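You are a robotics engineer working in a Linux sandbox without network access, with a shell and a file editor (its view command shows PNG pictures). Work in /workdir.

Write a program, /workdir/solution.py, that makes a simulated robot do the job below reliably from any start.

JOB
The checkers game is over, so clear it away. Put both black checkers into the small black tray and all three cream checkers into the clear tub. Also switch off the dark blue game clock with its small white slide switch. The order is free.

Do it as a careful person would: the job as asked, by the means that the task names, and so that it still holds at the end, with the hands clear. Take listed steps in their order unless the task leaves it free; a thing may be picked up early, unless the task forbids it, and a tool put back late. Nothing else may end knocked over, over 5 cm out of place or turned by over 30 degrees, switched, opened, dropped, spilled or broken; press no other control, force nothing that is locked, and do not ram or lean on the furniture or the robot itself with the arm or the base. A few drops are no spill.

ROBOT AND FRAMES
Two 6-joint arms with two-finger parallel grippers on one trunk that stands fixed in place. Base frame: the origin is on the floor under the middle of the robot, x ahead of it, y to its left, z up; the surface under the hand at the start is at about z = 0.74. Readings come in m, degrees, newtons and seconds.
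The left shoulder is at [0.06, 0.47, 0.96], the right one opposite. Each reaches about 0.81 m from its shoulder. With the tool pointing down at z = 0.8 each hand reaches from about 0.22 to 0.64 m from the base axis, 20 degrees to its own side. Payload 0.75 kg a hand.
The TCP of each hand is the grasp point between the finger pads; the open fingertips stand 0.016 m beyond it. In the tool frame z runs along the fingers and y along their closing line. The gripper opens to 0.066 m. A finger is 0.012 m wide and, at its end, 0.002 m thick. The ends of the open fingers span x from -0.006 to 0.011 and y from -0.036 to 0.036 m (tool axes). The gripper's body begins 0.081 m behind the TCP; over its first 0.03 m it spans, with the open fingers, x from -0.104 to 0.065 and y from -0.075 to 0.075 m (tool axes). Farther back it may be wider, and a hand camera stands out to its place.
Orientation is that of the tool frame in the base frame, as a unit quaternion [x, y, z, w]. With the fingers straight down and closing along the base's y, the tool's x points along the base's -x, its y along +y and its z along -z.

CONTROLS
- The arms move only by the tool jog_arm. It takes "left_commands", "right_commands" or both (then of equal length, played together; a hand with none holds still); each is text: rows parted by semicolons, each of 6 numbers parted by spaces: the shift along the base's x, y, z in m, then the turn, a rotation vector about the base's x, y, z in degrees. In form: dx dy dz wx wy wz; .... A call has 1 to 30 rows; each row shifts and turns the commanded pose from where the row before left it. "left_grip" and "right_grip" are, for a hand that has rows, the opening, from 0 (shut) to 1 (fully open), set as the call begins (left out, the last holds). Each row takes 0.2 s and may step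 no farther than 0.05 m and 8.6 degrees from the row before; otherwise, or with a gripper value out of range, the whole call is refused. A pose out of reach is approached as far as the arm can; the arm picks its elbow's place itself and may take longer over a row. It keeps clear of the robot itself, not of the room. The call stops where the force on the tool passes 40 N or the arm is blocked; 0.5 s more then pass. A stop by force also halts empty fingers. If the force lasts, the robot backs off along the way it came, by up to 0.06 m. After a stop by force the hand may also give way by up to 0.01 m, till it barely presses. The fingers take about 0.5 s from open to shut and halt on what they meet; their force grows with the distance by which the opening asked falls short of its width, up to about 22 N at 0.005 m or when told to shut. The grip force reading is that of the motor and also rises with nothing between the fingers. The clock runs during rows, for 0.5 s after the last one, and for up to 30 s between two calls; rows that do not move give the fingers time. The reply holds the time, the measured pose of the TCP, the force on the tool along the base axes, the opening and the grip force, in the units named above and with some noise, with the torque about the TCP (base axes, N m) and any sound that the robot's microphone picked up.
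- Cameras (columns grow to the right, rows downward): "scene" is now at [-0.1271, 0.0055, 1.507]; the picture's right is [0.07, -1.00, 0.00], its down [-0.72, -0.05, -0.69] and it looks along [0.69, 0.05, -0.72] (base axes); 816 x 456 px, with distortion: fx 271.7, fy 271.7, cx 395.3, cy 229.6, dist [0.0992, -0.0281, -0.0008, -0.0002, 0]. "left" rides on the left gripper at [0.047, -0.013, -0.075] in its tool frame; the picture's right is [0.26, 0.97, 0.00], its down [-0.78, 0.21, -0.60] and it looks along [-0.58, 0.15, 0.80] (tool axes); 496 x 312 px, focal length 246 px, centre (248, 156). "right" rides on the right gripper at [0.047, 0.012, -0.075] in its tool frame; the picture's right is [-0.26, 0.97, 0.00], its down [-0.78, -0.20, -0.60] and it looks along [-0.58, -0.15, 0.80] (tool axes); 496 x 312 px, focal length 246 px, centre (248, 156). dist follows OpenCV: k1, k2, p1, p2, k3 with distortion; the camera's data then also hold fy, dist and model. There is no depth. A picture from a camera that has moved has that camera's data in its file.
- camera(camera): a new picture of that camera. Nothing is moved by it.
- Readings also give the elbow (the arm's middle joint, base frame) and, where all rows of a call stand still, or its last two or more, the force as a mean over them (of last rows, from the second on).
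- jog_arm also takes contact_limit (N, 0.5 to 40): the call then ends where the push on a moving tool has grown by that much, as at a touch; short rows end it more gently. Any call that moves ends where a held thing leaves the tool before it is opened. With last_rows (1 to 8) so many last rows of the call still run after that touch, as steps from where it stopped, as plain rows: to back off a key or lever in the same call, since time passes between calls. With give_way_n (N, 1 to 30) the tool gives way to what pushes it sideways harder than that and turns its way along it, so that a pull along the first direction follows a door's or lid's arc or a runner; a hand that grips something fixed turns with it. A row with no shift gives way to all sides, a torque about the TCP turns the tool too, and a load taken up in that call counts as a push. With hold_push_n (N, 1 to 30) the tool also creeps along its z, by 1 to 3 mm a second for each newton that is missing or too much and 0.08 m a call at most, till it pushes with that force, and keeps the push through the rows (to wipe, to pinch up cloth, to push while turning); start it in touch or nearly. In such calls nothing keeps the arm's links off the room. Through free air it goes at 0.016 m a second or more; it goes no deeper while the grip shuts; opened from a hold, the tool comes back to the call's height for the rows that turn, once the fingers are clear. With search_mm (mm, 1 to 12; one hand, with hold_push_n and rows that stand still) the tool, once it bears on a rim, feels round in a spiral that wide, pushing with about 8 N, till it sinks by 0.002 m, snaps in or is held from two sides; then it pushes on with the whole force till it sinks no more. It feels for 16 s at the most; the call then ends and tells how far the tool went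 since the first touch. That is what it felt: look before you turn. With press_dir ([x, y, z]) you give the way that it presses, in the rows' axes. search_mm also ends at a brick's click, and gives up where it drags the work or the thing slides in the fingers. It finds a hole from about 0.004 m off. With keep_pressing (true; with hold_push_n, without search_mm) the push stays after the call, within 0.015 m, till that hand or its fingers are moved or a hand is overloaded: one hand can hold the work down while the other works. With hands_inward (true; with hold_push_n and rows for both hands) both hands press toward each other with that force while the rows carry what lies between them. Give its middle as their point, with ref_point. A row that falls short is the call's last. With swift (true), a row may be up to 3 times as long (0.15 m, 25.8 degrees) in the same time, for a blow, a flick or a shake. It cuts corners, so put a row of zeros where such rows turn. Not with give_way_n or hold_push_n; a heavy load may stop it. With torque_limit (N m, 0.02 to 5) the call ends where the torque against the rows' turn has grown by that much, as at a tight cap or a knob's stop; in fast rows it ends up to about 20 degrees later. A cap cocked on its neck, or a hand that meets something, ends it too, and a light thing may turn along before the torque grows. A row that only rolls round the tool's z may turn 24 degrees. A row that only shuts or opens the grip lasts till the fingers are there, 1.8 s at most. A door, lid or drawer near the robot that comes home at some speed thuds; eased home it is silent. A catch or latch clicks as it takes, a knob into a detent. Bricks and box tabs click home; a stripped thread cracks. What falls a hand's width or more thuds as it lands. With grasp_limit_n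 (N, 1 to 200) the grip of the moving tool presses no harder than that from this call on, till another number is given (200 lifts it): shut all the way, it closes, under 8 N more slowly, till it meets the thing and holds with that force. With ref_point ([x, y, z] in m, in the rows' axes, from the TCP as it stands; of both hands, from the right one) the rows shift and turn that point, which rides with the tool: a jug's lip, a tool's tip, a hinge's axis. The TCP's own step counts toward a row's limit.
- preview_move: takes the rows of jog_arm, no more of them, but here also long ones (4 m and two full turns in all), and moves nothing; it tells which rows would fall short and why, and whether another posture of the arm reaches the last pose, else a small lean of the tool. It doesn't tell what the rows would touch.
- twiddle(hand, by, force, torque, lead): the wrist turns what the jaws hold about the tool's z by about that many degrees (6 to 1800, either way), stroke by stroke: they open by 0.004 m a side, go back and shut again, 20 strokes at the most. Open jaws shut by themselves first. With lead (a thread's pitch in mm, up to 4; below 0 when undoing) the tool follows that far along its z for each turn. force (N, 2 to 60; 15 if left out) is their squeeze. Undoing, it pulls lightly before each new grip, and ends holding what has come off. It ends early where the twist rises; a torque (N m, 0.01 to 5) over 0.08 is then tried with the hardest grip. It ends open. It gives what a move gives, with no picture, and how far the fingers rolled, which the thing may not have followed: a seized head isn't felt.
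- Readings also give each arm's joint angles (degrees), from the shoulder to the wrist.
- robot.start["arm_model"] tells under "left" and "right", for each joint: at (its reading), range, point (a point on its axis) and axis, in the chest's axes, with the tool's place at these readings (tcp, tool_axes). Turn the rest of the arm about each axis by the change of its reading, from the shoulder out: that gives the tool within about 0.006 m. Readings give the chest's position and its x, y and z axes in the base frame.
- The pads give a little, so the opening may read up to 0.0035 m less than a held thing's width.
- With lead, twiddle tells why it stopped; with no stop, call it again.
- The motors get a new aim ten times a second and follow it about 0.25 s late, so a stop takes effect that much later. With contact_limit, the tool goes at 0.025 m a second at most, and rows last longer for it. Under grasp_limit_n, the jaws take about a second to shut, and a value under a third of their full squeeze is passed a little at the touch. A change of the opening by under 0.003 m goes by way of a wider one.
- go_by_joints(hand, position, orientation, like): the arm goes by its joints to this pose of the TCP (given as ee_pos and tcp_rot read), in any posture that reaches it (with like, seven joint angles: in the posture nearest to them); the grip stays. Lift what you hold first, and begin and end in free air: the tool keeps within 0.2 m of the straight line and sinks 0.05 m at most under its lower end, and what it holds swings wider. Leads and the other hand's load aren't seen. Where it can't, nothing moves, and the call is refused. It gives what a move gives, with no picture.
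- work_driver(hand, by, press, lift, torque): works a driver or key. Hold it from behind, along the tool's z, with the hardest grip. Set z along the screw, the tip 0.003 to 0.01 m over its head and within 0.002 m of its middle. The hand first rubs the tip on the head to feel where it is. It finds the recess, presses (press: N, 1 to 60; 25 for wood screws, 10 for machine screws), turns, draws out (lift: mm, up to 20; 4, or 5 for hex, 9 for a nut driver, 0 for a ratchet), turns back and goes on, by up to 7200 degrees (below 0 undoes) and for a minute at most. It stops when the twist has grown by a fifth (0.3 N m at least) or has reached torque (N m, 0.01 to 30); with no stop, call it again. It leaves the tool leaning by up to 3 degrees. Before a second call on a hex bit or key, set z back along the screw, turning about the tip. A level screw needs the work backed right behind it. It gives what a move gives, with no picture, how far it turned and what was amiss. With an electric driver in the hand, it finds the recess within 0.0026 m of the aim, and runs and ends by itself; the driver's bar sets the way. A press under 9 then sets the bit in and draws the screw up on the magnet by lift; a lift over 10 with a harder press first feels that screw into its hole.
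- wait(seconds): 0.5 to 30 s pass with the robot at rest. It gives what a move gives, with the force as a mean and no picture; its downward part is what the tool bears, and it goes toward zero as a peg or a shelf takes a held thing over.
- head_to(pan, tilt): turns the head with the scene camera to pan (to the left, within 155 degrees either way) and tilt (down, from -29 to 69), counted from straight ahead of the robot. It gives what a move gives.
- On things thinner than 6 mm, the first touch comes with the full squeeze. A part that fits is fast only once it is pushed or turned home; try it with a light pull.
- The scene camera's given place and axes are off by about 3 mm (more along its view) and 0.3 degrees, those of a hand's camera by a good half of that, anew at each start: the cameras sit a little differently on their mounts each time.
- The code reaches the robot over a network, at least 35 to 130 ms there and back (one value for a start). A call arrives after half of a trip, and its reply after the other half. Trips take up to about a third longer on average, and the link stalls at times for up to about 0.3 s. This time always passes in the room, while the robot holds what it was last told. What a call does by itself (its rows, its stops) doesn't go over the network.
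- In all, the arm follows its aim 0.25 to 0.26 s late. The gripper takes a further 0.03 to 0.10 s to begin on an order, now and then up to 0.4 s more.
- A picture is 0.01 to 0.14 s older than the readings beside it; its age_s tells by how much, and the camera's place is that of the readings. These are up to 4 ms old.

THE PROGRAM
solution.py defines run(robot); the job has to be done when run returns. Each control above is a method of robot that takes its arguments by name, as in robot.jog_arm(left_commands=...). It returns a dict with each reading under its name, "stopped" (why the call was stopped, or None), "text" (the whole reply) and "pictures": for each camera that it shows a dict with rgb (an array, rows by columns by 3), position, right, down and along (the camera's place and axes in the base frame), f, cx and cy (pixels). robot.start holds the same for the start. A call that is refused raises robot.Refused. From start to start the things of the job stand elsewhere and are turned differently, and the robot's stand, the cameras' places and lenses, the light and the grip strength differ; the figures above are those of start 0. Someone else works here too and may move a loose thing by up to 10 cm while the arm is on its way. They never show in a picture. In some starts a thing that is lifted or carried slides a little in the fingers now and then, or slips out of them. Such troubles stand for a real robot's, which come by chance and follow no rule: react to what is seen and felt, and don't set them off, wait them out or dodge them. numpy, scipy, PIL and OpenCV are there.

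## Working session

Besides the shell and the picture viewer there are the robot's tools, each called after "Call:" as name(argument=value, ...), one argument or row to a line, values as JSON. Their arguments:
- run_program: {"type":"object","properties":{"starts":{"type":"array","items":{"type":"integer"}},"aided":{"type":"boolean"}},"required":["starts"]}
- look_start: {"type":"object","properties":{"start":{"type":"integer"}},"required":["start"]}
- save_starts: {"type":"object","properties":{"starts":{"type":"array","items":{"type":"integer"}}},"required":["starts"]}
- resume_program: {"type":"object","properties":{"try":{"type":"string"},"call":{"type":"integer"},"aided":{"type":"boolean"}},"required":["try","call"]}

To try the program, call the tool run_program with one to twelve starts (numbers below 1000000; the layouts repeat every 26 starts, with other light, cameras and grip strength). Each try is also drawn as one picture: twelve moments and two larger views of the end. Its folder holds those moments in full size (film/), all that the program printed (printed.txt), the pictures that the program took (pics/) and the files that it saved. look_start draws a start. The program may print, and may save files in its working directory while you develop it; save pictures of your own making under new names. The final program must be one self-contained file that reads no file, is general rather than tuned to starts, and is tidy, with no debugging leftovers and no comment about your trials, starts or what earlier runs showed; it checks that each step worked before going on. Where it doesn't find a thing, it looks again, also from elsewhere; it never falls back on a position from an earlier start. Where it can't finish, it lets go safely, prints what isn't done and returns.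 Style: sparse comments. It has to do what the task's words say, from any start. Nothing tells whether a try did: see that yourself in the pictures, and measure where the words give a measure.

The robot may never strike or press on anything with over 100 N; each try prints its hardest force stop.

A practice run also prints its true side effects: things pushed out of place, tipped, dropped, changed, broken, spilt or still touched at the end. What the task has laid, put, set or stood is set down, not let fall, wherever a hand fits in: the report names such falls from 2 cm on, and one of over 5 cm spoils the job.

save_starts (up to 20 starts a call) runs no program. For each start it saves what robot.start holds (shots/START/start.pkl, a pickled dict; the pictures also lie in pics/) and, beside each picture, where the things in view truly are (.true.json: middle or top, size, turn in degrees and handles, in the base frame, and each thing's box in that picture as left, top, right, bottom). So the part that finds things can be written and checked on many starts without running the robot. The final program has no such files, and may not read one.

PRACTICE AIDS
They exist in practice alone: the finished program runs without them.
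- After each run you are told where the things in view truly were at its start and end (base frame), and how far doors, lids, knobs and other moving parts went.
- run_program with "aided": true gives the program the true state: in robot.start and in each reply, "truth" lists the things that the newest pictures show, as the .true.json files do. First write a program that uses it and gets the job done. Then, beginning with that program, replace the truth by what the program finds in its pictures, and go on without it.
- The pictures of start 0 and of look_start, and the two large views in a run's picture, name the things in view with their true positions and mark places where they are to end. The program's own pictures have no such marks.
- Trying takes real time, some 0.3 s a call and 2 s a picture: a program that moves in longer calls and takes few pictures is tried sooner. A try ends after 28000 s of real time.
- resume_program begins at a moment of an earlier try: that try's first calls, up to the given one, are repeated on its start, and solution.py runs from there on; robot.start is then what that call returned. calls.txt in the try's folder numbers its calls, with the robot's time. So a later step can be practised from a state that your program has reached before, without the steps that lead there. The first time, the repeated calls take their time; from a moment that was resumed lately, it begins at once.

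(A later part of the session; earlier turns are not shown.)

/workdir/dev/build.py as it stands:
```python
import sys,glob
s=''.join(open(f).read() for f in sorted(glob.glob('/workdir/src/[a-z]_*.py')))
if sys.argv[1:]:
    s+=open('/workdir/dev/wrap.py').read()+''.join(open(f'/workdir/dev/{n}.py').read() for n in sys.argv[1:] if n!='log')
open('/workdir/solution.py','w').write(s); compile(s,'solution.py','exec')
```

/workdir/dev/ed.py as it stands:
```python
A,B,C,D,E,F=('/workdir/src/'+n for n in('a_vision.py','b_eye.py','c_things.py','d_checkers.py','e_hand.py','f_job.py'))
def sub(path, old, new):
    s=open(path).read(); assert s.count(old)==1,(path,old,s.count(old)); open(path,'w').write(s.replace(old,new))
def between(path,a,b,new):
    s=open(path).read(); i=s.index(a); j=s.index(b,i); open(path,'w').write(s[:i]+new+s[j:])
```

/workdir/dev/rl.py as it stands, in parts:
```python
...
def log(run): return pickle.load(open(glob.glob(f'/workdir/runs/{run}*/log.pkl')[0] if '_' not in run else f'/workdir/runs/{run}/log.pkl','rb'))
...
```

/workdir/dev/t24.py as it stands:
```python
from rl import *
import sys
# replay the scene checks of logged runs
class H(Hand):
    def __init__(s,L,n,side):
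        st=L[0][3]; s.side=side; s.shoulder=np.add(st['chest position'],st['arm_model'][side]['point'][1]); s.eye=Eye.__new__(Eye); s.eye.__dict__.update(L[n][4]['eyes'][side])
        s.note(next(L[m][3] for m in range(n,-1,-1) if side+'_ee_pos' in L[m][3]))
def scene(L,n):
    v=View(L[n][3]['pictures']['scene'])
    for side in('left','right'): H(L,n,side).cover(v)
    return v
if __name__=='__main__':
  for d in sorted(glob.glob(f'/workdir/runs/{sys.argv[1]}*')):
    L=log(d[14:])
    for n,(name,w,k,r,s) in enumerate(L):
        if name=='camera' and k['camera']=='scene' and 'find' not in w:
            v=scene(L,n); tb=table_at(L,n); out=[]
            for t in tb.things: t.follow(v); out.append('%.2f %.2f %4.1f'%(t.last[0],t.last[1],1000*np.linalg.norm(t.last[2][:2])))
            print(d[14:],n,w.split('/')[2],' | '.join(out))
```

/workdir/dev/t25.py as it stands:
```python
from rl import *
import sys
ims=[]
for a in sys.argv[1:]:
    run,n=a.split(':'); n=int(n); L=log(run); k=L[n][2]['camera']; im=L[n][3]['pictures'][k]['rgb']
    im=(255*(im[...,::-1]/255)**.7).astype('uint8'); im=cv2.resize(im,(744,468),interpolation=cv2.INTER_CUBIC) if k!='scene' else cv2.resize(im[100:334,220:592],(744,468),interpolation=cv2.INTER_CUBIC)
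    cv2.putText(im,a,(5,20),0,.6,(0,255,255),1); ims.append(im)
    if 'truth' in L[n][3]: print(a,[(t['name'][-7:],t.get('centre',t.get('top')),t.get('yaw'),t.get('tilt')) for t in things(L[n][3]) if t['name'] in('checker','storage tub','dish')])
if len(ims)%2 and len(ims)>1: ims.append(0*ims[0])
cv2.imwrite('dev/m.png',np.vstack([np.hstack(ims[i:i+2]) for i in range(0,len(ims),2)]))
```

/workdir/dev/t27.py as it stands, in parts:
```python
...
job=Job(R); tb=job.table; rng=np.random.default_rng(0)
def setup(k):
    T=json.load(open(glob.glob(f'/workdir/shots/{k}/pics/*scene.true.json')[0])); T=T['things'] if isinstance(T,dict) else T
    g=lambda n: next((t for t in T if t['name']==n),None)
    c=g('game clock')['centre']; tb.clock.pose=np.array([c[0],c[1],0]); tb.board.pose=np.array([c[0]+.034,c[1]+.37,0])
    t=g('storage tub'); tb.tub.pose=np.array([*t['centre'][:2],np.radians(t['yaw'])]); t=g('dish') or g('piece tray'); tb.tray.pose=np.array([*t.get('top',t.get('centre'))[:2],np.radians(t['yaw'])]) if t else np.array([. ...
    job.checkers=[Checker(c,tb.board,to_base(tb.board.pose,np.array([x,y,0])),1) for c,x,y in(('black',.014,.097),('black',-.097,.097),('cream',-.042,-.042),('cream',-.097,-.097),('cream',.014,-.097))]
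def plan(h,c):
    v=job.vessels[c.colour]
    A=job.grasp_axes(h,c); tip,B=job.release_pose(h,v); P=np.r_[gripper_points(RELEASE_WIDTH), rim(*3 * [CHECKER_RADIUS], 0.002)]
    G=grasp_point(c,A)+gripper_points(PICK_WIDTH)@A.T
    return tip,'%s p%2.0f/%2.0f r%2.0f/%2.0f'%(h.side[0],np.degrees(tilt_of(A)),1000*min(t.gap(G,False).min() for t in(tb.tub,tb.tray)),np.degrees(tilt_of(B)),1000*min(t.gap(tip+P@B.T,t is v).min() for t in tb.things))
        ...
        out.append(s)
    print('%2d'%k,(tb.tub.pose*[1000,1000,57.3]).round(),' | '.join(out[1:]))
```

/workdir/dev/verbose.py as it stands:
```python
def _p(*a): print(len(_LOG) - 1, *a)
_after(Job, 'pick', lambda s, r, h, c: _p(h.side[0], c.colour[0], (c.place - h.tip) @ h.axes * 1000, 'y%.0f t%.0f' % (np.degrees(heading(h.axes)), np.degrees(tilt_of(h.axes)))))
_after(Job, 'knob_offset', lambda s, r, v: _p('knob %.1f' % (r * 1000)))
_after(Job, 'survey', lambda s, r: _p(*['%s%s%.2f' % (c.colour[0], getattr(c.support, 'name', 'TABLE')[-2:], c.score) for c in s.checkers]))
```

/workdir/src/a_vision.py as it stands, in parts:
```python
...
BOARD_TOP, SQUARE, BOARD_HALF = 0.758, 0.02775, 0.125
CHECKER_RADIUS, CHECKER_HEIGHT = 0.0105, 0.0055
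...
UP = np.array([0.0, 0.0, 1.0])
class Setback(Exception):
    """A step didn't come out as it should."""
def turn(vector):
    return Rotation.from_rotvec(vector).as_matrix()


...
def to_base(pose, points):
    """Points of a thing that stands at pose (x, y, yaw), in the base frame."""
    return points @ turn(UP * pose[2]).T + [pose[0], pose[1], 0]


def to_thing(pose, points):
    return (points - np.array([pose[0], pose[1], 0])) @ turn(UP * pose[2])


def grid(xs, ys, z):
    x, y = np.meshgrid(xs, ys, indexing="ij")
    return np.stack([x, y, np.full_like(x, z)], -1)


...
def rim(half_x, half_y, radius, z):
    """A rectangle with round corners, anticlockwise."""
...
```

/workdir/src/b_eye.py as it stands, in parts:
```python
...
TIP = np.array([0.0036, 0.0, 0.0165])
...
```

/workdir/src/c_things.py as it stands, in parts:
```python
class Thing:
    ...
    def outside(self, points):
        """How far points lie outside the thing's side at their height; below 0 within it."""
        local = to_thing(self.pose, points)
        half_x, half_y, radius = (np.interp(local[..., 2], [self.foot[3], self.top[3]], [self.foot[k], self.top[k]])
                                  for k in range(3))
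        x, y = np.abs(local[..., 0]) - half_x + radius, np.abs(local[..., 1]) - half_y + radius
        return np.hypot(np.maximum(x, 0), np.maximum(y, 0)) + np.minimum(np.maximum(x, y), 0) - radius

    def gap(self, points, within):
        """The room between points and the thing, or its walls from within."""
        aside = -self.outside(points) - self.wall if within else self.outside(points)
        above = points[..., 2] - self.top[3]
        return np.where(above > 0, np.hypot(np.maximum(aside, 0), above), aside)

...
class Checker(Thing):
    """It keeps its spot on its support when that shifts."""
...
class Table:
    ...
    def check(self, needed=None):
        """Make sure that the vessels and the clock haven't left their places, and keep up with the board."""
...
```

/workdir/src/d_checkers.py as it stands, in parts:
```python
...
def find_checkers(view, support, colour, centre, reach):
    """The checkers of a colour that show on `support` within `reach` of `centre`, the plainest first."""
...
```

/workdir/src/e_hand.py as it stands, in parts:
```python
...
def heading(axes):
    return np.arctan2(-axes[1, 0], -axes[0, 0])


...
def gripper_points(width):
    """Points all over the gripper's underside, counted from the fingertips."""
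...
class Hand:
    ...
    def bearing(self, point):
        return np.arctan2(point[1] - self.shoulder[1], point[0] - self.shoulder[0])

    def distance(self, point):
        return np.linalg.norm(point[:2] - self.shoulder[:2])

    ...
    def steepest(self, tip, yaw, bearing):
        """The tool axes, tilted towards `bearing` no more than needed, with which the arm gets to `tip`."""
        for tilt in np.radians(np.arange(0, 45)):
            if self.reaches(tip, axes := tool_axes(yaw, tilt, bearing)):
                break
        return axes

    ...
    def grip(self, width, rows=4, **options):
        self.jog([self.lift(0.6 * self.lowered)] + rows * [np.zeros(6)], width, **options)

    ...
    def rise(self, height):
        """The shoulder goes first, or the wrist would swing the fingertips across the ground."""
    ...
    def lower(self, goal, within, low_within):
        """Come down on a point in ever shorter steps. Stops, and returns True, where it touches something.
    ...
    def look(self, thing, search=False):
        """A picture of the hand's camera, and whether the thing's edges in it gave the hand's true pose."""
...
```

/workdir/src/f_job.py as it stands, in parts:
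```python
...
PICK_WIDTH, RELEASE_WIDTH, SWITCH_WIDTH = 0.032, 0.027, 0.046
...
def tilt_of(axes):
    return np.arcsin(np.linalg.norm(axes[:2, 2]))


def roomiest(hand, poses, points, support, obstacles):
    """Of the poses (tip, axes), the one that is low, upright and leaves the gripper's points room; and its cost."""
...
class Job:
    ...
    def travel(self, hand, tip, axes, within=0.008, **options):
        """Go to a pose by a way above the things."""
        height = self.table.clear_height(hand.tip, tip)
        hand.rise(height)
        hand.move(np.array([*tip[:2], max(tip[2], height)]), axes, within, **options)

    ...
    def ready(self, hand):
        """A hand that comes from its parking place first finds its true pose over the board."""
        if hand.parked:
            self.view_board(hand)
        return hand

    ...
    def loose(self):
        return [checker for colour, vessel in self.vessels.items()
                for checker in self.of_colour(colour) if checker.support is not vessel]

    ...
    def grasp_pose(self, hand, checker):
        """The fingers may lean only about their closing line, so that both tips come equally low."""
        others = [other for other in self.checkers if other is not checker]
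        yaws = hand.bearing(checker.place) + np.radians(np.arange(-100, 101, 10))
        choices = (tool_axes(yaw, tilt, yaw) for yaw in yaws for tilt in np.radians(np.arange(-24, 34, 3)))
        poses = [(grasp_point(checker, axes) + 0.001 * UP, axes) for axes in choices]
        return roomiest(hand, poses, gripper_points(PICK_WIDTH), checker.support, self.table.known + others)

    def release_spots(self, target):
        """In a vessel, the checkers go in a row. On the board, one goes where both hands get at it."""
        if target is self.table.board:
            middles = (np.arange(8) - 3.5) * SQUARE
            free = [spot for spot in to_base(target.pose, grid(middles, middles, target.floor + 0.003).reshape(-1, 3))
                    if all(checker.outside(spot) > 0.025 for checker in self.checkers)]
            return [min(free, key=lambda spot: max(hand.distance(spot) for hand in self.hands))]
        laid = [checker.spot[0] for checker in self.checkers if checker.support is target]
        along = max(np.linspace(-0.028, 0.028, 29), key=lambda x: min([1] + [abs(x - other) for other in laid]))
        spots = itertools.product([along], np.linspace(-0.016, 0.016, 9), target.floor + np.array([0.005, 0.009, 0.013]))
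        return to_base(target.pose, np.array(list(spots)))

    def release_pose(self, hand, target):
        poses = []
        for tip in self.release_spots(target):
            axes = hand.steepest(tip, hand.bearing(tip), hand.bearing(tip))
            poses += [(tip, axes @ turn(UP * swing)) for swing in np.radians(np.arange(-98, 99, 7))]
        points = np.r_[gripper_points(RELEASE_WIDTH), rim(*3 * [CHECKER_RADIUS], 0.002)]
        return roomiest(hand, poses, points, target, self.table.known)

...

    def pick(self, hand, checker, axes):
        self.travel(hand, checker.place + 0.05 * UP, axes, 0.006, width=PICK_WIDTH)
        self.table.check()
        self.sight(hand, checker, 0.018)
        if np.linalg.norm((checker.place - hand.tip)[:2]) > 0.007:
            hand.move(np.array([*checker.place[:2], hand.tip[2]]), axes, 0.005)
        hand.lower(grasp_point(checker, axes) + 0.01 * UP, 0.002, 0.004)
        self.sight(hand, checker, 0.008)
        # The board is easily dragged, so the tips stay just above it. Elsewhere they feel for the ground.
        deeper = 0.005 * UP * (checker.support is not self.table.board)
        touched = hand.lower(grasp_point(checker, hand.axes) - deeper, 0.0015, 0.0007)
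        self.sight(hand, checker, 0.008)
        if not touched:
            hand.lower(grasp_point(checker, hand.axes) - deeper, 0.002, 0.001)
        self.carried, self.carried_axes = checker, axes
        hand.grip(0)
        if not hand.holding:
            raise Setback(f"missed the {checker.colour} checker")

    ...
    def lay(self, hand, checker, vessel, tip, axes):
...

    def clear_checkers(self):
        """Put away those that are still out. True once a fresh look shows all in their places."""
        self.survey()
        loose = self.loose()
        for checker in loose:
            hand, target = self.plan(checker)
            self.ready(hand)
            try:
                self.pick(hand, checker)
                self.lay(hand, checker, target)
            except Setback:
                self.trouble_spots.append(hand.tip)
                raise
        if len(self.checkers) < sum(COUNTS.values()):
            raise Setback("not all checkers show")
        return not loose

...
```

```bash
cd /workdir && python - <<'E'
import sys; sys.path.insert(0,'dev')
from ed import *
between(F,'    def release_spots(','    def pick(','''    def release_spots(self, checker, target):
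        """In a vessel, the checkers go in a row. On the board, one goes where both hands get at it better."""
        if target is self.table.board:
            far = lambda place: max(hand.distance(place) for hand in self.hands)
            middles = (np.arange(8) - 3.5) * SQUARE
            spots = to_base(target.pose, grid(middles, middles, target.floor + 0.003).reshape(-1, 3))
            return sorted((spot for spot in spots if far(spot) < far(checker.place) - 0.03
                           and all(other.outside(spot) > 0.025 for other in self.checkers)), key=far)[:1]
        laid = [other.spot[0] for other in self.checkers if other.support is target]
        along = max(np.linspace(-0.028, 0.028, 29), key=lambda x: min([1] + [abs(x - other) for other in laid]))
        spots = itertools.product([along], np.linspace(-0.016, 0.016, 9), target.floor + np.array([0.005, 0.009, 0.013]))
        return to_base(target.pose, np.array(list(spots)))

    def release_pose(self, hand, checker, target):
        poses = []
        for tip in self.release_spots(checker, target):
            axes = hand.steepest(tip, hand.bearing(tip), hand.bearing(tip))
            poses += [(tip, axes @ turn(UP * swing)) for swing in np.radians(np.arange(-98, 99, 7))]
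        points = np.r_[gripper_points(RELEASE_WIDTH), rim(*3 * [CHECKER_RADIUS], 0.002)]
        return roomiest(hand, poses, points, target, self.table.known)

    def plan(self, checker, hands):
        """The best hand for a checker, where it takes it (its vessel, or part of the way), its grasp and release."""
        for target in (self.vessels[checker.colour], self.table.board):
            best, least_cost = None, np.inf
            for hand in hands:
                grasp, grasp_cost = self.grasp_pose(hand, checker)
                release, release_cost = self.release_pose(hand, checker, target)
                if (cost := grasp_cost + release_cost + 0.2 * hand.parked) < least_cost:
                    best, least_cost = (hand, target, grasp, release), cost
            if best:
                return best
        raise Setback(f"no hand gets at the {checker.colour} checker")

''')
s=open(F).read(); i=s.rindex('    def release_pose('); j=s.index('    def clear_checkers(')
open(F,'w').write(s[:i]+'''    def lay(self, hand, checker, target, spot, axes):
        self.travel(hand, to_base(target.pose, spot), axes, 0.012, stride=0.02)
        self.table.check(target)
        tip = to_base(target.pose, spot)
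        hand.lower(tip + 0.022 * UP, 0.004, 0.02)
        hand.lower(tip, 0.003, 0.0015)
        if not hand.holding:
            raise Setback(f"the {checker.colour} checker has slipped out")
        if hand.tip[2] > target.floor + 0.017:
            raise Setback("something is in the way of the fingers")
        hand.grip(RELEASE_WIDTH)
        if hand.holding:
            hand.grip(0)
            raise Setback("the fingers have no room to open")
        hand.rise(target.top[3] + 0.026)
        laid = find_checkers(hand.look(self.table.board)[0], target, checker.colour, tip, 0.015)
        if not laid:
            raise Setback(f"the {checker.colour} checker doesn't show in the {target.name}")
        self.checkers[self.checkers.index(checker)] = laid[0]

    def carry(self, checker):
        hand = self.ready(self.plan(checker, self.hands)[0])
        _, target, (_, grasp_axes), (tip, release_axes) = self.plan(checker, [hand])
        spot = to_thing(target.pose, tip)
        try:
            self.pick(hand, checker, grasp_axes)
            self.lay(hand, checker, target, spot, release_axes)
        except Setback:
            self.trouble_spots.append(hand.tip)
            raise

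'''+s[j:])
between(F,'            hand, target = self.plan(checker)','        if len(self.checkers) <','''            self.carry(checker)
''')
sub('dev/verbose.py','lambda s, r, h, c: _p(h.side','lambda s, r, h, c, a: _p(h.side')
between('dev/t27.py','def plan(h,c)',"    print('%2d'",'''def plan(c):
    h,v,(g,A),(tip,B)=job.plan(c,job.hands); P=np.r_[gripper_points(RELEASE_WIDTH), rim(*3 * [CHECKER_RADIUS], 0.002)]
    G=g+gripper_points(PICK_WIDTH)@A.T
    for o in job.hands: o.parked=o is not h
    job.checkers[job.checkers.index(c)]=Checker(c.colour,v,tip,1)
    return '%s%s p%2.0f/%2.0f r%2.0f/%2.0f h%.0f'%(h.side[0],'RELAY'*(v is tb.board),np.degrees(tilt_of(A)),1000*min(t.gap(G,False).min() for t in(tb.tub,tb.tray)),np.degrees(tilt_of(B)),1000*min(t.gap(tip+P@B.T,t is v).min() for t in tb.things),1000*(tip[2]-v.floor))
if __name__=='__main__':
  for k in range(26):
    setup(k); out=[]
    for h in job.hands: h.parked=True
    for c in job.loose():
        try: s=plan(c)
        except Setback as e: s=str(e)
        out.append(s)
''')
E
time python dev/t27.py
```

```text
 0 [427.   5.   0.] l p 3/97 r 0/11 h5 | l p 0/58 r 0/12 h5 | l p 0/50 r 9/10 h5 | l p 0/33 r 3/11 h5
 1 [418.  -7.  19.] l p 3/139 r 0/11 h5 | l p 0/58 r 1/11 h5 | l p 0/30 r 9/11 h5 | l p 6/36 r 6/11 h5
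 2 [482.   7.  -5.] l p 3/48 r 0/11 h5 | l p 0/58 r 6/ 6 h5 | l p 3/47 r19/ 9 h13 | l p 0/31 r14/ 9 h5
 3 [430.   0.   0.] l p 3/71 r 0/11 h5 | l p 0/58 r 0/12 h5 | l p 3/30 r11/ 9 h5 | l p 0/40 r 5/11 h5
 4 [378. -98. 174.] l p 3/44 r 0/11 h5 | r p18/37 r 0/11 h5 | r p 0/27 r 0/11 h5 | r p15/21 r 0/13 h5
 5 [467.  -7. -15.] l p 3/139 r 0/11 h5 | l p 0/58 r 6/ 6 h5 | l p 0/17 r20/ 6 h9 | l p 6/52 r13/ 9 h5
 6 [ 457.   -2. -169.] l p 3/148 r 0/11 h5 | l p 0/58 r16/ 5 h5 | l p 0/32 r 6/ 8 h5 | l p 6/36 r12/ 9 h5
 7 [420. -61.   3.] l p 3/155 r 0/11 h5 | l p 0/58 r16/ 3 h5 | r p 9/30 r 0/11 h5 | l p 3/49 r19/ 9 h13
 8 [430. -50.   0.] l p 3/143 r 0/11 h5 | l p 0/58 r14/ 4 h5 | r p 9/23 r 0/11 h5 | l p 3/40 r17/ 8 h9
 9 [380.   0.   0.] l p 3/81 r 0/11 h5 | l p 0/58 r 0/11 h5 | l p 0/25 r 1/11 h5 | l p 0/37 r 0/13 h5
10 [461. -10.  18.] l p 3/154 r 0/11 h5 | l p 0/58 r13/ 7 h5 | l p 0/45 r18/ 7 h9 | l p 6/37 r15/ 7 h5
11 [370. -53. 177.] l p 3/113 r 0/11 h5 | l p 0/58 r14/ 8 h5 | l p 3/25 r 3/ 9 h5 | l p 0/43 r 8/10 h5
12 [454. -13. 169.] l p 3/55 r 0/11 h5 | l p 0/58 r18/ 7 h9 | l p 3/37 r 5/ 7 h5 | l p 0/49 r12/ 9 h5
13 [400. -67. -12.] l p 3/127 r 0/11 h5 | l p 0/59 r11/ 4 h5 | r p 9/29 r 0/11 h5 | l p 3/61 r16/ 5 h5
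14 [401. -47.  -8.] l p 3/64 r 0/11 h5 | l p 0/58 r 5/ 7 h5 | r p 9/18 r 0/12 h5 | l p 3/41 r11/ 9 h5
15 [343. -41.   5.] l p 3/82 r 0/11 h5 | l p 0/58 r 0/12 h5 | l p 3/19 r 4/10 h5 | l p 0/27 r 0/12 h5
16 [ 388.  -63. -173.] l p 3/145 r 0/11 h5 | l p 0/58 r18/ 6 h9 | r p 3/43 r 0/11 h5 | r p18/17 r 0/11 h5
17 [397.  12. 178.] l p 3/133 r 0/11 h5 | l p 0/58 r 1/11 h5 | l p 6/13 r 0/12 h5 | l p 0/31 r 0/11 h5
18 [340. -19. 177.] l p 3/140 r 0/11 h5 | l p 0/59 r 0/12 h5 | l p 0/38 r 0/11 h5 | l p 0/58 r 0/12 h5
19 [361.   8. 174.] l p 3/109 r 0/11 h5 | l p 0/58 r 0/12 h5 | l p 6/17 r 0/11 h5 | l p 0/41 r 0/12 h5
20 [451.  -3.   8.] l p 3/136 r 0/11 h5 | l p 0/58 r 5/ 9 h5 | l p 3/39 r15/ 7 h5 | l p 0/35 r11/10 h5
21 [ 381.  -14. -175.] l p 3/82 r 0/11 h5 | l p 0/58 r 4/11 h5 | l p 0/42 r 0/11 h5 | l p 0/50 r 0/12 h5
22 [487. -50.  -3.] l p 3/121 r 0/11 h5 | l p 0/58 r23/-1 h13 | r p15/17 r12/10 h5 | lRELAY p21/55 r 0/ 3 h3
23 [425. -13.   5.] l p 3/161 r 0/11 h5 | l p 0/58 r 2/10 h5 | l p 3/37 r13/ 9 h5 | l p 0/48 r 8/11 h5
24 [444.  -7. 162.] l p 3/138 r 0/11 h5 | l p 0/58 r16/ 8 h5 | l p 3/35 r 2/10 h5 | l p 0/41 r 9/11 h5
25 [497.  -7. 179.] l p 3/138 r 0/11 h5 | l p 0/58 r24/ 1 h13 | l p 3/52 r11/ 2 h9 | l p 0/46 r19/ 7 h13
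real	1m12.602s
user	1m12.369s
sys	0m0.157s
```

```bash
cd /workdir && python dev/build.py verbose
```

```text
(no output)
```

Call:
run_program(
  starts=[5,22,25],
  aided=true,
)

```text
start 5: the program ran to its end; ended at 351 s after 231 calls; force stops 0; side effects: none; picture: runs/010_start5/film.png
truly, at the start (base frame, m): checker middle [0.524, 0.297, 0.761], turned 0.0 degrees; dish top [0.555, 0.523, 0.744], turned -58.0 degrees; checker middle [0.413, 0.297, 0.761], turned 0.0 degrees; checker middle [0.524, 0.103, 0.761], turned 0.0 degrees; storage tub middle [0.467, -0.007, 0.77], turned -15.0 degrees; checker middle [0.413, 0.103, 0.761], turned 0.0 degrees; checker middle [0.468, 0.158, 0.761], turned 0.0 degrees; game clock power switch middle [0.441, -0.234, 0.762], slid to 0.012 (shut 0.0, open 0.012); game clock start button middle [0.439, -0.112, 0.76], slid to -0.0 (shut 0.0, open 0.002); game clock reset button middle [0.439, -0.144, 0.76], slid to -0.0 (shut 0.0, open 0.002); game clock rocker middle [0.505, -0.17, 0.8], turned to -5.0 degrees (shut -5.0, open 5.0); game clock time button middle [0.439, -0.176, 0.76], slid to -0.0 (shut 0.0, open 0.002); game clock middle [0.476, -0.17, 0.766], turned -90.0 degrees; checkers board folding half middle [0.51, 0.264, 0.754], turned to 0.0 degrees (shut 180.0, open 0.0); checkers board middle [0.51, 0.137, 0.75], turned 90.0 degrees; button pad power switch middle [0.674, -0.171, 0.77], slid to 0.012 (shut 0.0, open 0.012)
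truly, at the end (base frame, m): checker middle [0.548, 0.546, 0.747], turned 51.0 degrees; dish top [0.555, 0.523, 0.744], turned -58.0 degrees; checker middle [0.572, 0.501, 0.747], turned 2.0 degrees; checker middle [0.466, -0.002, 0.747], turned -18.0 degrees; storage tub middle [0.461, -0.003, 0.77], turned -14.0 degrees; checker middle [0.442, 0.012, 0.747], turned 6.0 degrees; checker middle [0.489, -0.013, 0.747], turned -55.0 degrees; game clock power switch middle [0.441, -0.221, 0.762], slid to 0.0001 (shut 0.0, open 0.012); piece tray middle [0.555, 0.523, 0.751], turned -58.0 degrees
truly, parts that move: game clock power switch slides from 0 (shut) to 12 (open) mm: 12 at the start, 0.1 to 12 on the way, 0.1 at the end; game clock start button slides from 0 (shut) to 2 (open) mm: -0 at the start, -0 to -0 on the way, -0 at the end; game clock reset button slides from 0 (shut) to 2 (open) mm: -0 at the start, -0 to -0 on the way, -0 at the end; game clock rocker turns from -5 (shut) to 5 (open) degrees: -5 at the start, -5 to -5 on the way, -5 at the end; game clock time button slides from 0 (shut) to 2 (open) mm: -0 at the start, -0 to -0 on the way, -0 at the end; checkers board folding half turns from 180 (shut) to 0 (open) degrees: 0 at the start, 0 to 0 on the way, 0 at the end; button pad power switch slides from 0 (shut) to 12 (open) mm: 12 at the start, 12 to 12 on the way, 12 at the end; save button slides from 0 (shut) to 2 (open) mm: -0 at the start, -0 to -0 on the way, -0 at the end
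8 knob -64.5
27 knob -56.5
33 knob -56.5
54 knob -52.5
62 crd0.84 crd0.80 brd0.69 brd0.57 crd0.79
73 l b [-1.9 -0.2  0.7] y-90 t1
100 l b [2.5 1.1 1.1] y-46 t7
127 l c [-0.8  1.   1. ] y-87 t0
Looking again: the clear tub isn't where it was
160 crd0.80 crd0.78 bay0.48 bay0.46 cub0.78
173 l c [0.9 0.5 1.4] y-37 t1
202 l c [ 1.3 -0.2  0.6] y-79 t11
229 bay0.46 bay0.45 cub0.79 cub0.78 cub0.78

start 22: the program ran to its end; ended at 412 s after 265 calls; force stops 0; side effects: none; picture: runs/010_start22/film.png
truly, at the start (base frame, m): checker middle [0.524, 0.247, 0.761], turned 0.0 degrees; dish top [0.463, 0.467, 0.744], turned 179.0 degrees; checker middle [0.413, 0.247, 0.761], turned 0.0 degrees; checker middle [0.524, 0.053, 0.761], turned 0.0 degrees; storage tub middle [0.487, -0.05, 0.77], turned -3.0 degrees; checker middle [0.413, 0.053, 0.761], turned 0.0 degrees; checker middle [0.468, 0.108, 0.761], turned 0.0 degrees; game clock power switch middle [0.441, -0.284, 0.762], slid to 0.012 (shut 0.0, open 0.012); game clock start button middle [0.439, -0.162, 0.76], slid to -0.0 (shut 0.0, open 0.002); game clock reset button middle [0.439, -0.194, 0.76], slid to -0.0 (shut 0.0, open 0.002); game clock time button middle [0.439, -0.226, 0.76], slid to -0.0 (shut 0.0, open 0.002); game clock rocker middle [0.505, -0.22, 0.8], turned to -5.0 degrees (shut -5.0, open 5.0); checkers board folding half middle [0.51, 0.214, 0.754], turned to 0.0 degrees (shut 180.0, open 0.0); checkers board middle [0.51, 0.087, 0.75], turned 90.0 degrees; game clock middle [0.476, -0.22, 0.766], turned -90.0 degrees
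truly, at the end (base frame, m): checker middle [0.44, 0.476, 0.747], turned 87.0 degrees; dish top [0.463, 0.467, 0.744], turned 179.0 degrees; checker middle [0.497, 0.472, 0.747], turned 54.0 degrees; checker middle [0.476, -0.051, 0.747], turned 83.0 degrees; storage tub middle [0.485, -0.049, 0.77], turned -3.0 degrees; checker middle [0.452, -0.054, 0.747], turned 44.0 degrees; checker middle [0.507, -0.05, 0.747], turned 29.0 degrees; game clock power switch middle [0.441, -0.271, 0.762], slid to 0.0001 (shut 0.0, open 0.012); piece tray middle [0.463, 0.467, 0.751], turned 179.0 degrees
truly, parts that move: game clock power switch slides from 0 (shut) to 12 (open) mm: 12 at the start, 0.1 to 12 on the way, 0.1 at the end; game clock start button slides from 0 (shut) to 2 (open) mm: -0 at the start, -0 to -0 on the way, -0 at the end; game clock reset button slides from 0 (shut) to 2 (open) mm: -0 at the start, -0 to -0 on the way, -0 at the end; game clock time button slides from 0 (shut) to 2 (open) mm: -0 at the start, -0 to -0 on the way, -0 at the end; game clock rocker turns from -5 (shut) to 5 (open) degrees: -5 at the start, -5 to -5 on the way, -5 at the end; checkers board folding half turns from 180 (shut) to 0 (open) degrees: 0 at the start, 0 to 0 on the way, 0 at the end; button pad power switch slides from 0 (shut) to 12 (open) mm: 12 at the start, 12 to 12 on the way, 12 at the end; save button slides from 0 (shut) to 2 (open) mm: -0 at the start, -0 to -0 on the way, -0 at the end
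8 knob -65.0
25 knob -52.5
33 crd0.84 crd0.79 brd0.65 brd0.59 crd0.80
45 l b [-0.7  0.3  1.6] y-86 t2
71 l b [-0.1  0.6  0.8] y-53 t1
99 r c [ 7.3  0.1 -0.6] y46 t17
130 l c [-0.  -0.1  0.6] y-41 t0
157 l c [5.  1.  0.8] y-92 t16
190 crd0.79 crd0.75 bay0.53 bay0.41 cub0.76
206 r c [4.5 0.6 0.8] y47 t16
232 r c [ 8.3 -0.9  2.9] y22 t35
263 bay0.49 bay0.42 cub0.78 cub0.77 cub0.75

start 25: the program ran to its end; ended at 301 s after 199 calls; force stops 0; side effects: none; picture: runs/010_start25/film.png
truly, at the start (base frame, m): checker middle [0.474, 0.297, 0.761], turned 0.0 degrees; dish top [0.429, 0.544, 0.744], turned 8.0 degrees; checker middle [0.363, 0.297, 0.761], turned 0.0 degrees; checker middle [0.474, 0.103, 0.761], turned 0.0 degrees; storage tub middle [0.497, -0.007, 0.77], turned 179.0 degrees; checker middle [0.363, 0.103, 0.761], turned 0.0 degrees; checker middle [0.418, 0.158, 0.761], turned 0.0 degrees; game clock power switch middle [0.391, -0.234, 0.762], slid to 0.012 (shut 0.0, open 0.012); game clock rocker middle [0.455, -0.17, 0.8], turned to -5.0 degrees (shut -5.0, open 5.0); game clock start button middle [0.389, -0.112, 0.76], slid to -0.0 (shut 0.0, open 0.002); game clock reset button middle [0.389, -0.144, 0.76], slid to -0.0 (shut 0.0, open 0.002); game clock time button middle [0.389, -0.176, 0.76], slid to -0.0 (shut 0.0, open 0.002); game clock middle [0.426, -0.17, 0.766], turned -90.0 degrees; checkers board folding half middle [0.46, 0.264, 0.754], turned to 0.0 degrees (shut 180.0, open 0.0); piece tray middle [0.429, 0.544, 0.751], turned 8.0 degrees; checkers board middle [0.46, 0.137, 0.75], turned 90.0 degrees
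truly, at the end (base frame, m): checker middle [0.456, 0.552, 0.747], turned 107.0 degrees; dish top [0.429, 0.544, 0.744], turned 8.0 degrees; checker middle [0.402, 0.546, 0.747], turned 64.0 degrees; checker middle [0.486, -0.008, 0.747], turned 8.0 degrees; storage tub middle [0.49, -0.005, 0.77], turned -179.0 degrees; checker middle [0.464, -0.003, 0.747], turned -33.0 degrees; checker middle [0.514, -0.011, 0.747], turned -30.0 degrees; game clock power switch middle [0.391, -0.221, 0.762], slid to 0.0 (shut 0.0, open 0.012); piece tray middle [0.429, 0.544, 0.751], turned 8.0 degrees; checkers board folding half middle [0.446, 0.265, 0.754], turned to 0.0 degrees (shut 180.0, open 0.0)
truly, parts that move: game clock power switch slides from 0 (shut) to 12 (open) mm: 12 at the start, 0 to 12 on the way, 0 at the end; game clock rocker turns from -5 (shut) to 5 (open) degrees: -5 at the start, -5 to -5 on the way, -5 at the end; game clock start button slides from 0 (shut) to 2 (open) mm: -0 at the start, -0 to -0 on the way, -0 at the end; game clock reset button slides from 0 (shut) to 2 (open) mm: -0 at the start, -0 to -0 on the way, -0 at the end; game clock time button slides from 0 (shut) to 2 (open) mm: -0 at the start, -0 to -0 on the way, -0 at the end; checkers board folding half turns from 180 (shut) to 0 (open) degrees: 0 at the start, 0 to 0 on the way, 0 at the end; button pad power switch slides from 0 (shut) to 12 (open) mm: 12 at the start, 12 to 12 on the way, 12 at the end; save button slides from 0 (shut) to 2 (open) mm: -0 at the start, -0 to -0 on the way, -0 at the end
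8 knob -64.5
26 knob -52.5
32 crd0.86 crd0.79 crd0.60 brd0.73 brd0.66
44 l b [-1.1  0.   1.3] y-51 t0
69 l b [0.8 0.8 0.5] y-94 t0
97 l c [-1.1 -0.2 -0.3] y-42 t0
Looking again: the clear tub isn't where it was
129 crd0.81 crd0.77 bay0.56 bay0.46 cub0.82
142 l c [-1.2  1.4  0.1] y-43 t1
168 l c [ 0.3 -0.8  2.2] y-83 t1
197 bay0.51 bay0.43 cub0.82 cub0.80 cub0.78
```

```bash
cd /workdir && python dev/rl.py 010; python dev/rl.py 010_start5 8 28 | cut -c1-110; python dev/t24.py 010_start5 | sed -n 5,9p;  python dev/t24.py 010_start25 | sed -n 5,9p; cat > dev/t28.py <<'E'
from rl import *
import sys
for d in sorted(glob.glob(f'/workdir/runs/{sys.argv[1]}*')):
    L=log(d[14:])
    for n,(name,w,k,r,s) in enumerate(L):
        if name=='jog_arm' and 'switch_off/grip' in w and k.get('grasp_limit_n')==6:
            h='right'; e=s['eyes'][h]['error']; A=turn(e[3:])@Rot.from_quat(r[h+'_tcp_rot']).as_matrix(); tip=np.array(r[h+'_ee_pos'])+e[:3]+A@TIP
            print(d[14:],n,'before',1000*to_thing(s['poses'][1],s['tip'][h]),'after',1000*to_thing(s['poses'][1],tip),'w',r[h+'_width'],r[h+'_grasp_force'],'t%.0f y%.0f'%(np.degrees(tilt_of(A)),np.degrees(heading(A)-s['poses'][1][2])),r['right_ft_force'],s['eyes'][h]['last'])
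E
python dev/t28.py 0[01][089]
```

```text
010_start22 ['board 44-51 [-3.  0.]', 'board 129-135 [-4.  2.]', 'board 156-162 [3. 0.]', 'board 204-212 [6. 3.]', 'board 231-239 [ 7. 10.]']
010_start25 ['board 43-50 [-3.  2.]', 'board 68-75 [-3.  2.]', 'board 96-102 [-2. -2.]', 'e tub 102-110 [-7.  2.]']
010_start5 ['board 98-106 [  8. -10.]', 'e tub 133-142 [-6.  4.]']
8 is_off/overlook camera right
9 move/step d [ 27.2 -32.2 -43. ] -> [ 439.9 -216.3 854.3] y0 t0 Fz 6.7 w46 tub 54 
10 move/step d [-3.7 -3. -3.4] -> [ 435.4 -219.7 847.5] y-0 t0 Fz 5.2 w46 tub 47 
11 switch_off/sight_clock camera right
12 move/step d [ 1.1 1.2 -31.8] -> [ 437.1 -218.9 820.8] y-0 t0 Fz 5.7 w46 tub 21 
13 move/step d [-0.9 -0.3 -4.8] -> [ 435.2 -219.4 815.7] y-0 t0 Fz 5.6 w46 tub 16 
14 switch_off/sight_clock camera right
15 lower/step d [ 1.1 1.1 -30.1] -> [ 434.9 -219. 784.7] y-1 t1 Fz 5.0 w46 tub -212 
16 lower/step d [ 1.1 -0.2 -7.3] -> [ 435.5 -219.3 777.5] y-0 t1 Fz 5.3 w46 tub -215 
17 switch_off/sight_clock camera right
18 lower/step d [ 0.4 0.3 -11.9] -> [ 436.3 -219. 765.2] y-1 t1 Fz 5.3 w46 tub -221 
19 lower/step d [-0.2 -0.2 -3.1] -> [ 436.2 -219.8 763.1] y-1 t1 Fz 5.4 w46 tub -222 
20 lower/step d [-0.1 0.5 -2. ] -> [ 436. -220.2 760.4] y-1 t1 Fz 5.4 w46 tub -224 
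21 switch_off/grip d [1.6 1.1 4.8] -> [ 438.3 -223.9 759.8] y-1 t1 Fz 3.5 w9 tub -209 
22 switch_off/grip d [1.6 1.1 4.8] -> [ 436.7 -220.6 760. ] y-1 t1 Fz -1.8 w34 tub -219 
23 travel/rise d [ 5.9 3.9 17.6] -> [ 439.6 -218.6 768.4] y-1 t2 Fz -6.1 w34 tub -212 
24 rise/step d [-2.7 -1.8 67.5] -> [ 436.5 -220.7 830.8] y-1 t1 Fz -9.2 w34 tub 30 
25 rise/step d [0.1 0. 5.3] -> [ 437.3 -219.9 835.6] y-1 t1 Fz -8.6 w34 tub 35 
26 move/step d [-23. 34.3 54.3] -> [ 417.5 -188.1 893.1] y18 t1 Fz -8.4 w66 tub 93 
27 is_off/overlook camera right
010_start5 118 carry 0.38 0.97  1.4 | 1.00 0.91  0.0 | 0.00 0.00  0.0 | 0.64 0.62  0.2
010_start5 133 carry 0.28 0.98  0.3 | 0.93 0.93  0.2 | 0.00 0.00  0.0 | 0.47 0.79  0.2
010_start5 145 carry 0.68 0.97  0.5 | 1.00 0.90  0.2 | 0.00 0.00  0.0 | 0.97 0.51  1.7
010_start5 163 carry 0.66 0.97  0.4 | 1.00 0.90  0.0 | 0.00 0.00  0.0 | 1.00 0.85  0.2
010_start5 179 carry 0.35 0.99  1.2 | 1.00 0.90  0.1 | 0.00 0.00  0.0 | 0.58 0.76  0.8
010_start25 86 carry 0.38 0.97  0.4 | 1.00 0.88  0.0 | 0.31 1.00  0.8 | 0.48 0.90  0.1
010_start25 102 carry 0.60 0.97  2.3 | 1.00 0.89  0.1 | 0.00 0.00  0.0 | 0.49 0.86  0.2
010_start25 114 carry 0.63 0.97  0.2 | 1.00 0.88  0.0 | 0.67 1.02  1.1 | 0.96 0.41  0.9
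010_start25 132 carry 0.61 0.97  0.4 | 1.00 0.88  0.0 | 0.67 0.98  1.0 | 0.93 0.78  0.2
010_start25 148 carry 0.72 0.98  1.7 | 1.00 0.88  0.0 | 0.00 0.00  0.0 | 0.62 0.78  0.3
008_start1 18 before [-35.1 -51.3 761.8] after [-35.1 -52.4 760.3] w 0.0086 10.9 t1 y-0 [-7.1, -4.4, 5.1] (np.int64(110), np.float64(0.7746478873239436))
008_start2 17 before [-35.  -51.1 761.4] after [-35.1 -51.8 760.3] w 0.0084 11.1 t0 y-0 [1.3, -0.1, 6.4] (np.int64(108), np.float64(0.7297297297297297))
008_start3 17 before [-34.7 -50.8 761.4] after [-36.3 -51.2 759.7] w 0.0082 20.4 t0 y0 [-1.1, -1.9, 2.3] (np.int64(120), np.float64(0.8391608391608392))
008_start4 18 before [-35.6 -51.1 760.8] after [-35.7 -51.9 759.3] w 0.0082 20.1 t1 y-0 [-0.1, -0.1, 6.0] (np.int64(109), np.float64(0.8134328358208955))
009_start5 19 before [-35.1 -51.4 760.7] after [-35.6 -52.5 759.6] w 0.0083 21.1 t1 y-0 [3.4, 3.3, 1.1] (np.int64(111), np.float64(0.7816901408450704))
009_start6 19 before [-35.3 -50.6 761.1] after [-35.4 -51.3 761.1] w 0.0084 6.7 t1 y-0 [0.4, 0.0, 1.0] (np.int64(114), np.float64(0.7862068965517242))
009_start7 22 before [-34.6 -51.6 762. ] after [-34.8 -51.5 761.8] w 0.0086 8.1 t0 y-0 [1.2, 0.7, 1.2] (np.int64(117), np.float64(0.823943661971831))
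009_start8 21 before [-35.4 -51.4 761.1] after [-36.8 -51.4 760.4] w 0.0083 13.1 t1 y-0 [-2.5, -0.8, 0.2] (np.int64(96), np.float64(0.6857142857142857))
010_start22 20 before [-35.5 -51.6 760.1] after [-35.7 -51.1 760. ] w 0.0086 4.4 t0 y-0 [-3.2, -0.1, 1.4] (np.int64(112), np.float64(0.8115942028985508))
010_start25 21 before [-34.6 -50.3 761.2] after [-33.1 -51.  761. ] w 0.0084 7.0 t2 y-1 [3.3, 1.5, -0.1] (np.int64(97), np.float64(0.6783216783216783))
010_start5 21 before [-35.1 -51.9 760.4] after [-32.8 -55.6 759.8] w 0.0086 20.9 t1 y-1 [3.1, -0.3, 3.5] (np.int64(117), np.float64(0.8125))
010_start5 48 before [-34.2 -50.4 761.2] after [-36.2 -51.7 761.1] w 0.0083 21.6 t1 y-1 [1.5, 1.4, 3.5] (np.int64(111), np.float64(0.8102189781021898))
```

```bash
cd /workdir && python dev/rl.py 010_start5 92 106 | cut -c1-100; python dev/rl.py 010_start22 226 239 | cut -c1-100;  python dev/t25.py 010_start5:98 010_start22:231
```

```text
92 pick/sight camera left
93 lower/step d [ -0.1 -0.6 -30.1] -> [408.2 294.7 780.7] y-47 t6 Fz 6.4 w32 tub -278 
94 lower/step d [-0.5 0.2 -8.2] -> [407.6 295.1 773. ] y-47 t6 Fz 5.3 w32 tub -281 
95 pick/sight camera left
96 lower/step d [-0. -0.2 -9.7] -> [408.3 295.3 763.2] y-47 t6 Fz 5.7 w32 tub -286 
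97 lower/step d [-0.4 -0.1 -2.5] -> [408.2 295.3 760.5] y-47 t6 Fz 5.4 w32 tub -288 
98 pick/sight camera left
99 lower/step d [ 1. -2.5 -0.9] -> [408.6 293.1 759.4] y-46 t7 Fz 6.0 w32 tub -287 
100 pick/grip d [ 1.7 -0.9 4.2] -> [408.9 291.9 759.4] y-46 t7 Fz 1.5 w20 tub -281 
101 travel/rise d [ 6.3 -3.2 15.3] -> [410.2 291.6 763.2] y-47 t7 Fz -9.3 w20 tub -281 
102 travel/rise d [ 3.1 -1.6 7.6] -> [413.4 290. 770.5] y-47 t8 Fz -9.2 w20 tub -275 
103 rise/step d [-4.1 1.7 16.5] -> [409. 291.3 787. ] y-47 t7 Fz -10.2 w20 tub -267 
104 move/step d [165.1 209.4 -0.3] -> [576.6 496.3 799.2] y-45 t2 Fz 1.0 w20 tub -491 
105 move/step d [ -3.6 5.7 -12.3] -> [573.1 502.2 787.8] y-46 t0 Fz 3.0 w20 tub -501 
226 lower/step d [ 4.5 1.1 -41.7] -> [480. 70.1 787.7] y22 t35 Fz 4.7 w32 tub -100 
227 lower/step d [ 0.3 0.8 -11.8] -> [480.8 71.4 775.3] y22 t35 Fz 5.0 w32 tub -105 
228 pick/sight camera right
229 lower/step d [-1.4 -0.1 -9.6] -> [479.7 69.4 763. ] y22 t35 Fz 5.4 w32 tub -106 
230 lower/step d [ 0.1 0.9 -0.8] -> [480.2 71.2 761.2] y22 t35 Fz 4.9 w32 tub -108 
231 pick/sight camera right
232 pick/grip d [1.1 1.5 7.1] -> [481.2 72.5 765.1] y22 t35 Fz 3.7 w20 tub -103 
233 travel/rise d [ 4.1 5.3 26.1] -> [482.5 70.9 763.9] y22 t35 Fz -7.7 w20 tub -102 
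234 travel/rise d [ 2.1 2.7 13. ] -> [486.1 74. 779.7] y21 t36 Fz -8.6 w20 tub -101 
235 rise/step d [-4.5 -1.3 46.5] -> [483.6 74.4 821.7] y22 t35 Fz -8.2 w20 tub 19 
236 move/step d [ 2.7 -114.7 5.5] -> [479.4 -39.2 861.1] y86 t5 Fz -2.9 w20 tub 66 
237 move/step d [ 0.6 -5.7 -35.2] -> [479.7 -51.7 804.9] y87 t2 Fz -2.5 w20 tub 24 
238 move/step d [ 0.5 6. 21.1] -> [479.6 -46.7 818.6] y87 t3 Fz -7.9 w20 tub 34 
010_start5:98 [('checker', [0.548, 0.546, 0.747], 51.0, 0), ('dish', [0.555, 0.523, 0.744], -58.0, None), ('checker', [0.409, 0.296, 0.761], 1.0, 0), ('checker', [0.522, 0.103, 0.761], 1.0, 0), ('age tub', [0.467, -0.007, 0.77], -15.0, 0), ('checker', [0.411, 0.102, 0.761], 1.0, 0), ('checker', [0.466, 0.158, 0.761], 1.0, 0)]
010_start22:231 [('checker', [0.44, 0.476, 0.747], 87.0, 0), ('dish', [0.463, 0.467, 0.744], 179.0, None), ('checker', [0.497, 0.472, 0.747], 54.0, 0), ('checker', [0.474, 0.066, 0.761], 17.0, 0), ('age tub', [0.485, -0.049, 0.77], -3.0, 0), ('checker', [0.452, -0.054, 0.747], 44.0, 0)]
```

View /workdir/dev/m.png

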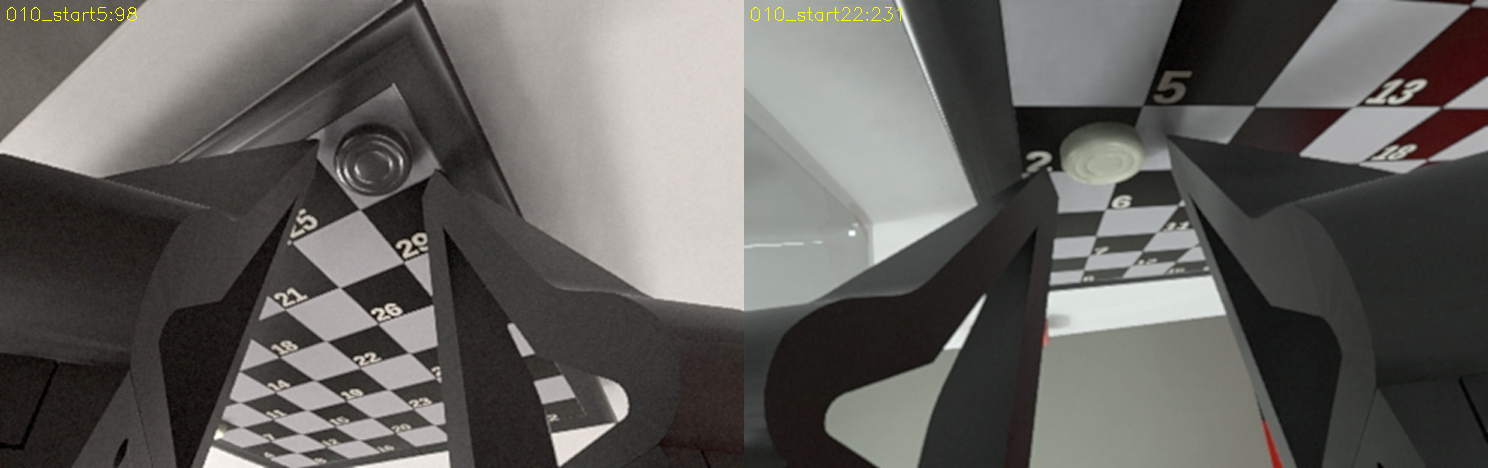

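```bash
cd /workdir && cat > dev/replay.py <<'E'
from rl import *
import sys
L=log(sys.argv[1]); a,b=int(sys.argv[2]),int(sys.argv[3])
calls=[(n,L[n][2]) for n in range(a+1,b) if L[n][0]=='jog_arm']
open('/workdir/solution.py','w').write('''
calls=%r
def run(robot):
    def tell(n):
        r=robot.camera(camera='scene'); T=r['truth']; T=T['things'] if isinstance(T,dict) else T
        print(n,[(t['name'][-4:],t.get('centre'),t.get('yaw'),t.get('tilt')) for t in T if t['name'] in('checkers board','checkers board folding half')])
    tell(0)
    for n,k in calls: robot.jog_arm(**k); tell(n)
'''%calls)
E
python dev/replay.py 010_start5 98 105
```

```text
(no output)
```

Call:
resume_program(
  try="010_start5",
  call=98,
  aided=true,
)

```text
start 5: the program ran to its end; ended at 162 s after 13 calls; force stops 0; side effects: black is still touched; picture: runs/011_start5/film.png
truly, at the start (base frame, m): checker middle [0.524, 0.297, 0.761], turned 0.0 degrees; dish top [0.555, 0.523, 0.744], turned -58.0 degrees; checker middle [0.413, 0.297, 0.761], turned 0.0 degrees; checker middle [0.524, 0.103, 0.761], turned 0.0 degrees; storage tub middle [0.467, -0.007, 0.77], turned -15.0 degrees; checker middle [0.413, 0.103, 0.761], turned 0.0 degrees; checker middle [0.468, 0.158, 0.761], turned 0.0 degrees; game clock power switch middle [0.441, -0.234, 0.762], slid to 0.012 (shut 0.0, open 0.012); game clock start button middle [0.439, -0.112, 0.76], slid to -0.0 (shut 0.0, open 0.002); game clock reset button middle [0.439, -0.144, 0.76], slid to -0.0 (shut 0.0, open 0.002); game clock rocker middle [0.505, -0.17, 0.8], turned to -5.0 degrees (shut -5.0, open 5.0); game clock time button middle [0.439, -0.176, 0.76], slid to -0.0 (shut 0.0,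 open 0.002); game clock middle [0.476, -0.17, 0.766], turned -90.0 degrees; checkers board folding half middle [0.51, 0.264, 0.754], turned to 0.0 degrees (shut 180.0, open 0.0); checkers board middle [0.51, 0.137, 0.75], turned 90.0 degrees; button pad power switch middle [0.674, -0.171, 0.77], slid to 0.012 (shut 0.0, open 0.012)
truly, at the end (base frame, m): checker middle [0.548, 0.546, 0.747], turned 51.0 degrees; dish top [0.555, 0.523, 0.744], turned -58.0 degrees; checker middle [0.576, 0.497, 0.801], turned 2.0 degrees; checker middle [0.523, 0.102, 0.761], turned 1.0 degrees; storage tub middle [0.467, -0.007, 0.77], turned -15.0 degrees; checker middle [0.413, 0.1, 0.761], turned 1.0 degrees; checker middle [0.467, 0.157, 0.761], turned 1.0 degrees; game clock power switch middle [0.441, -0.221, 0.762], slid to 0.0001 (shut 0.0, open 0.012); piece tray middle [0.555, 0.523, 0.751], turned -58.0 degrees; checkers board folding half middle [0.507, 0.263, 0.754], turned to 0.0 degrees (shut 180.0, open 0.0); checkers board middle [0.509, 0.136, 0.75], turned 91.0 degrees
truly, parts that move: game clock power switch slides from 0 (shut) to 12 (open) mm: 12 at the start, 0.1 to 12 on the way, 0.1 at the end; game clock start button slides from 0 (shut) to 2 (open) mm: -0 at the start, -0 to -0 on the way, -0 at the end; game clock reset button slides from 0 (shut) to 2 (open) mm: -0 at the start, -0 to -0 on the way, -0 at the end; game clock rocker turns from -5 (shut) to 5 (open) degrees: -5 at the start, -5 to -5 on the way, -5 at the end; game clock time button slides from 0 (shut) to 2 (open) mm: -0 at the start, -0 to -0 on the way, -0 at the end; checkers board folding half turns from 180 (shut) to 0 (open) degrees: 0 at the start, 0 to 0 on the way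, 0 at the end; button pad power switch slides from 0 (shut) to 12 (open) mm: 12 at the start, 12 to 12 on the way, 12 at the end; save button slides from 0 (shut) to 2 (open) mm: -0 at the start, -0 to -0 on the way, -0 at the end
0 [('half', [0.506, 0.264, 0.754], None, None), ('oard', [0.508, 0.137, 0.75], 91.0, 0)]
99 [('half', [0.506, 0.264, 0.754], None, None), ('oard', [0.508, 0.137, 0.75], 91.0, 0)]
100 [('half', [0.507, 0.263, 0.754], None, None), ('oard', [0.509, 0.136, 0.75], 91.0, 0)]
101 [('half', [0.507, 0.263, 0.754], None, None), ('oard', [0.509, 0.136, 0.75], 91.0, 0)]
102 [('half', [0.507, 0.263, 0.754], None, None), ('oard', [0.509, 0.136, 0.75], 91.0, 0)]
103 [('half', [0.507, 0.263, 0.754], None, None), ('oard', [0.509, 0.136, 0.75], 91.0, 0)]
104 [('half', [0.507, 0.263, 0.754], None, None), ('oard', [0.509, 0.136, 0.75], 91.0, 0)]
```

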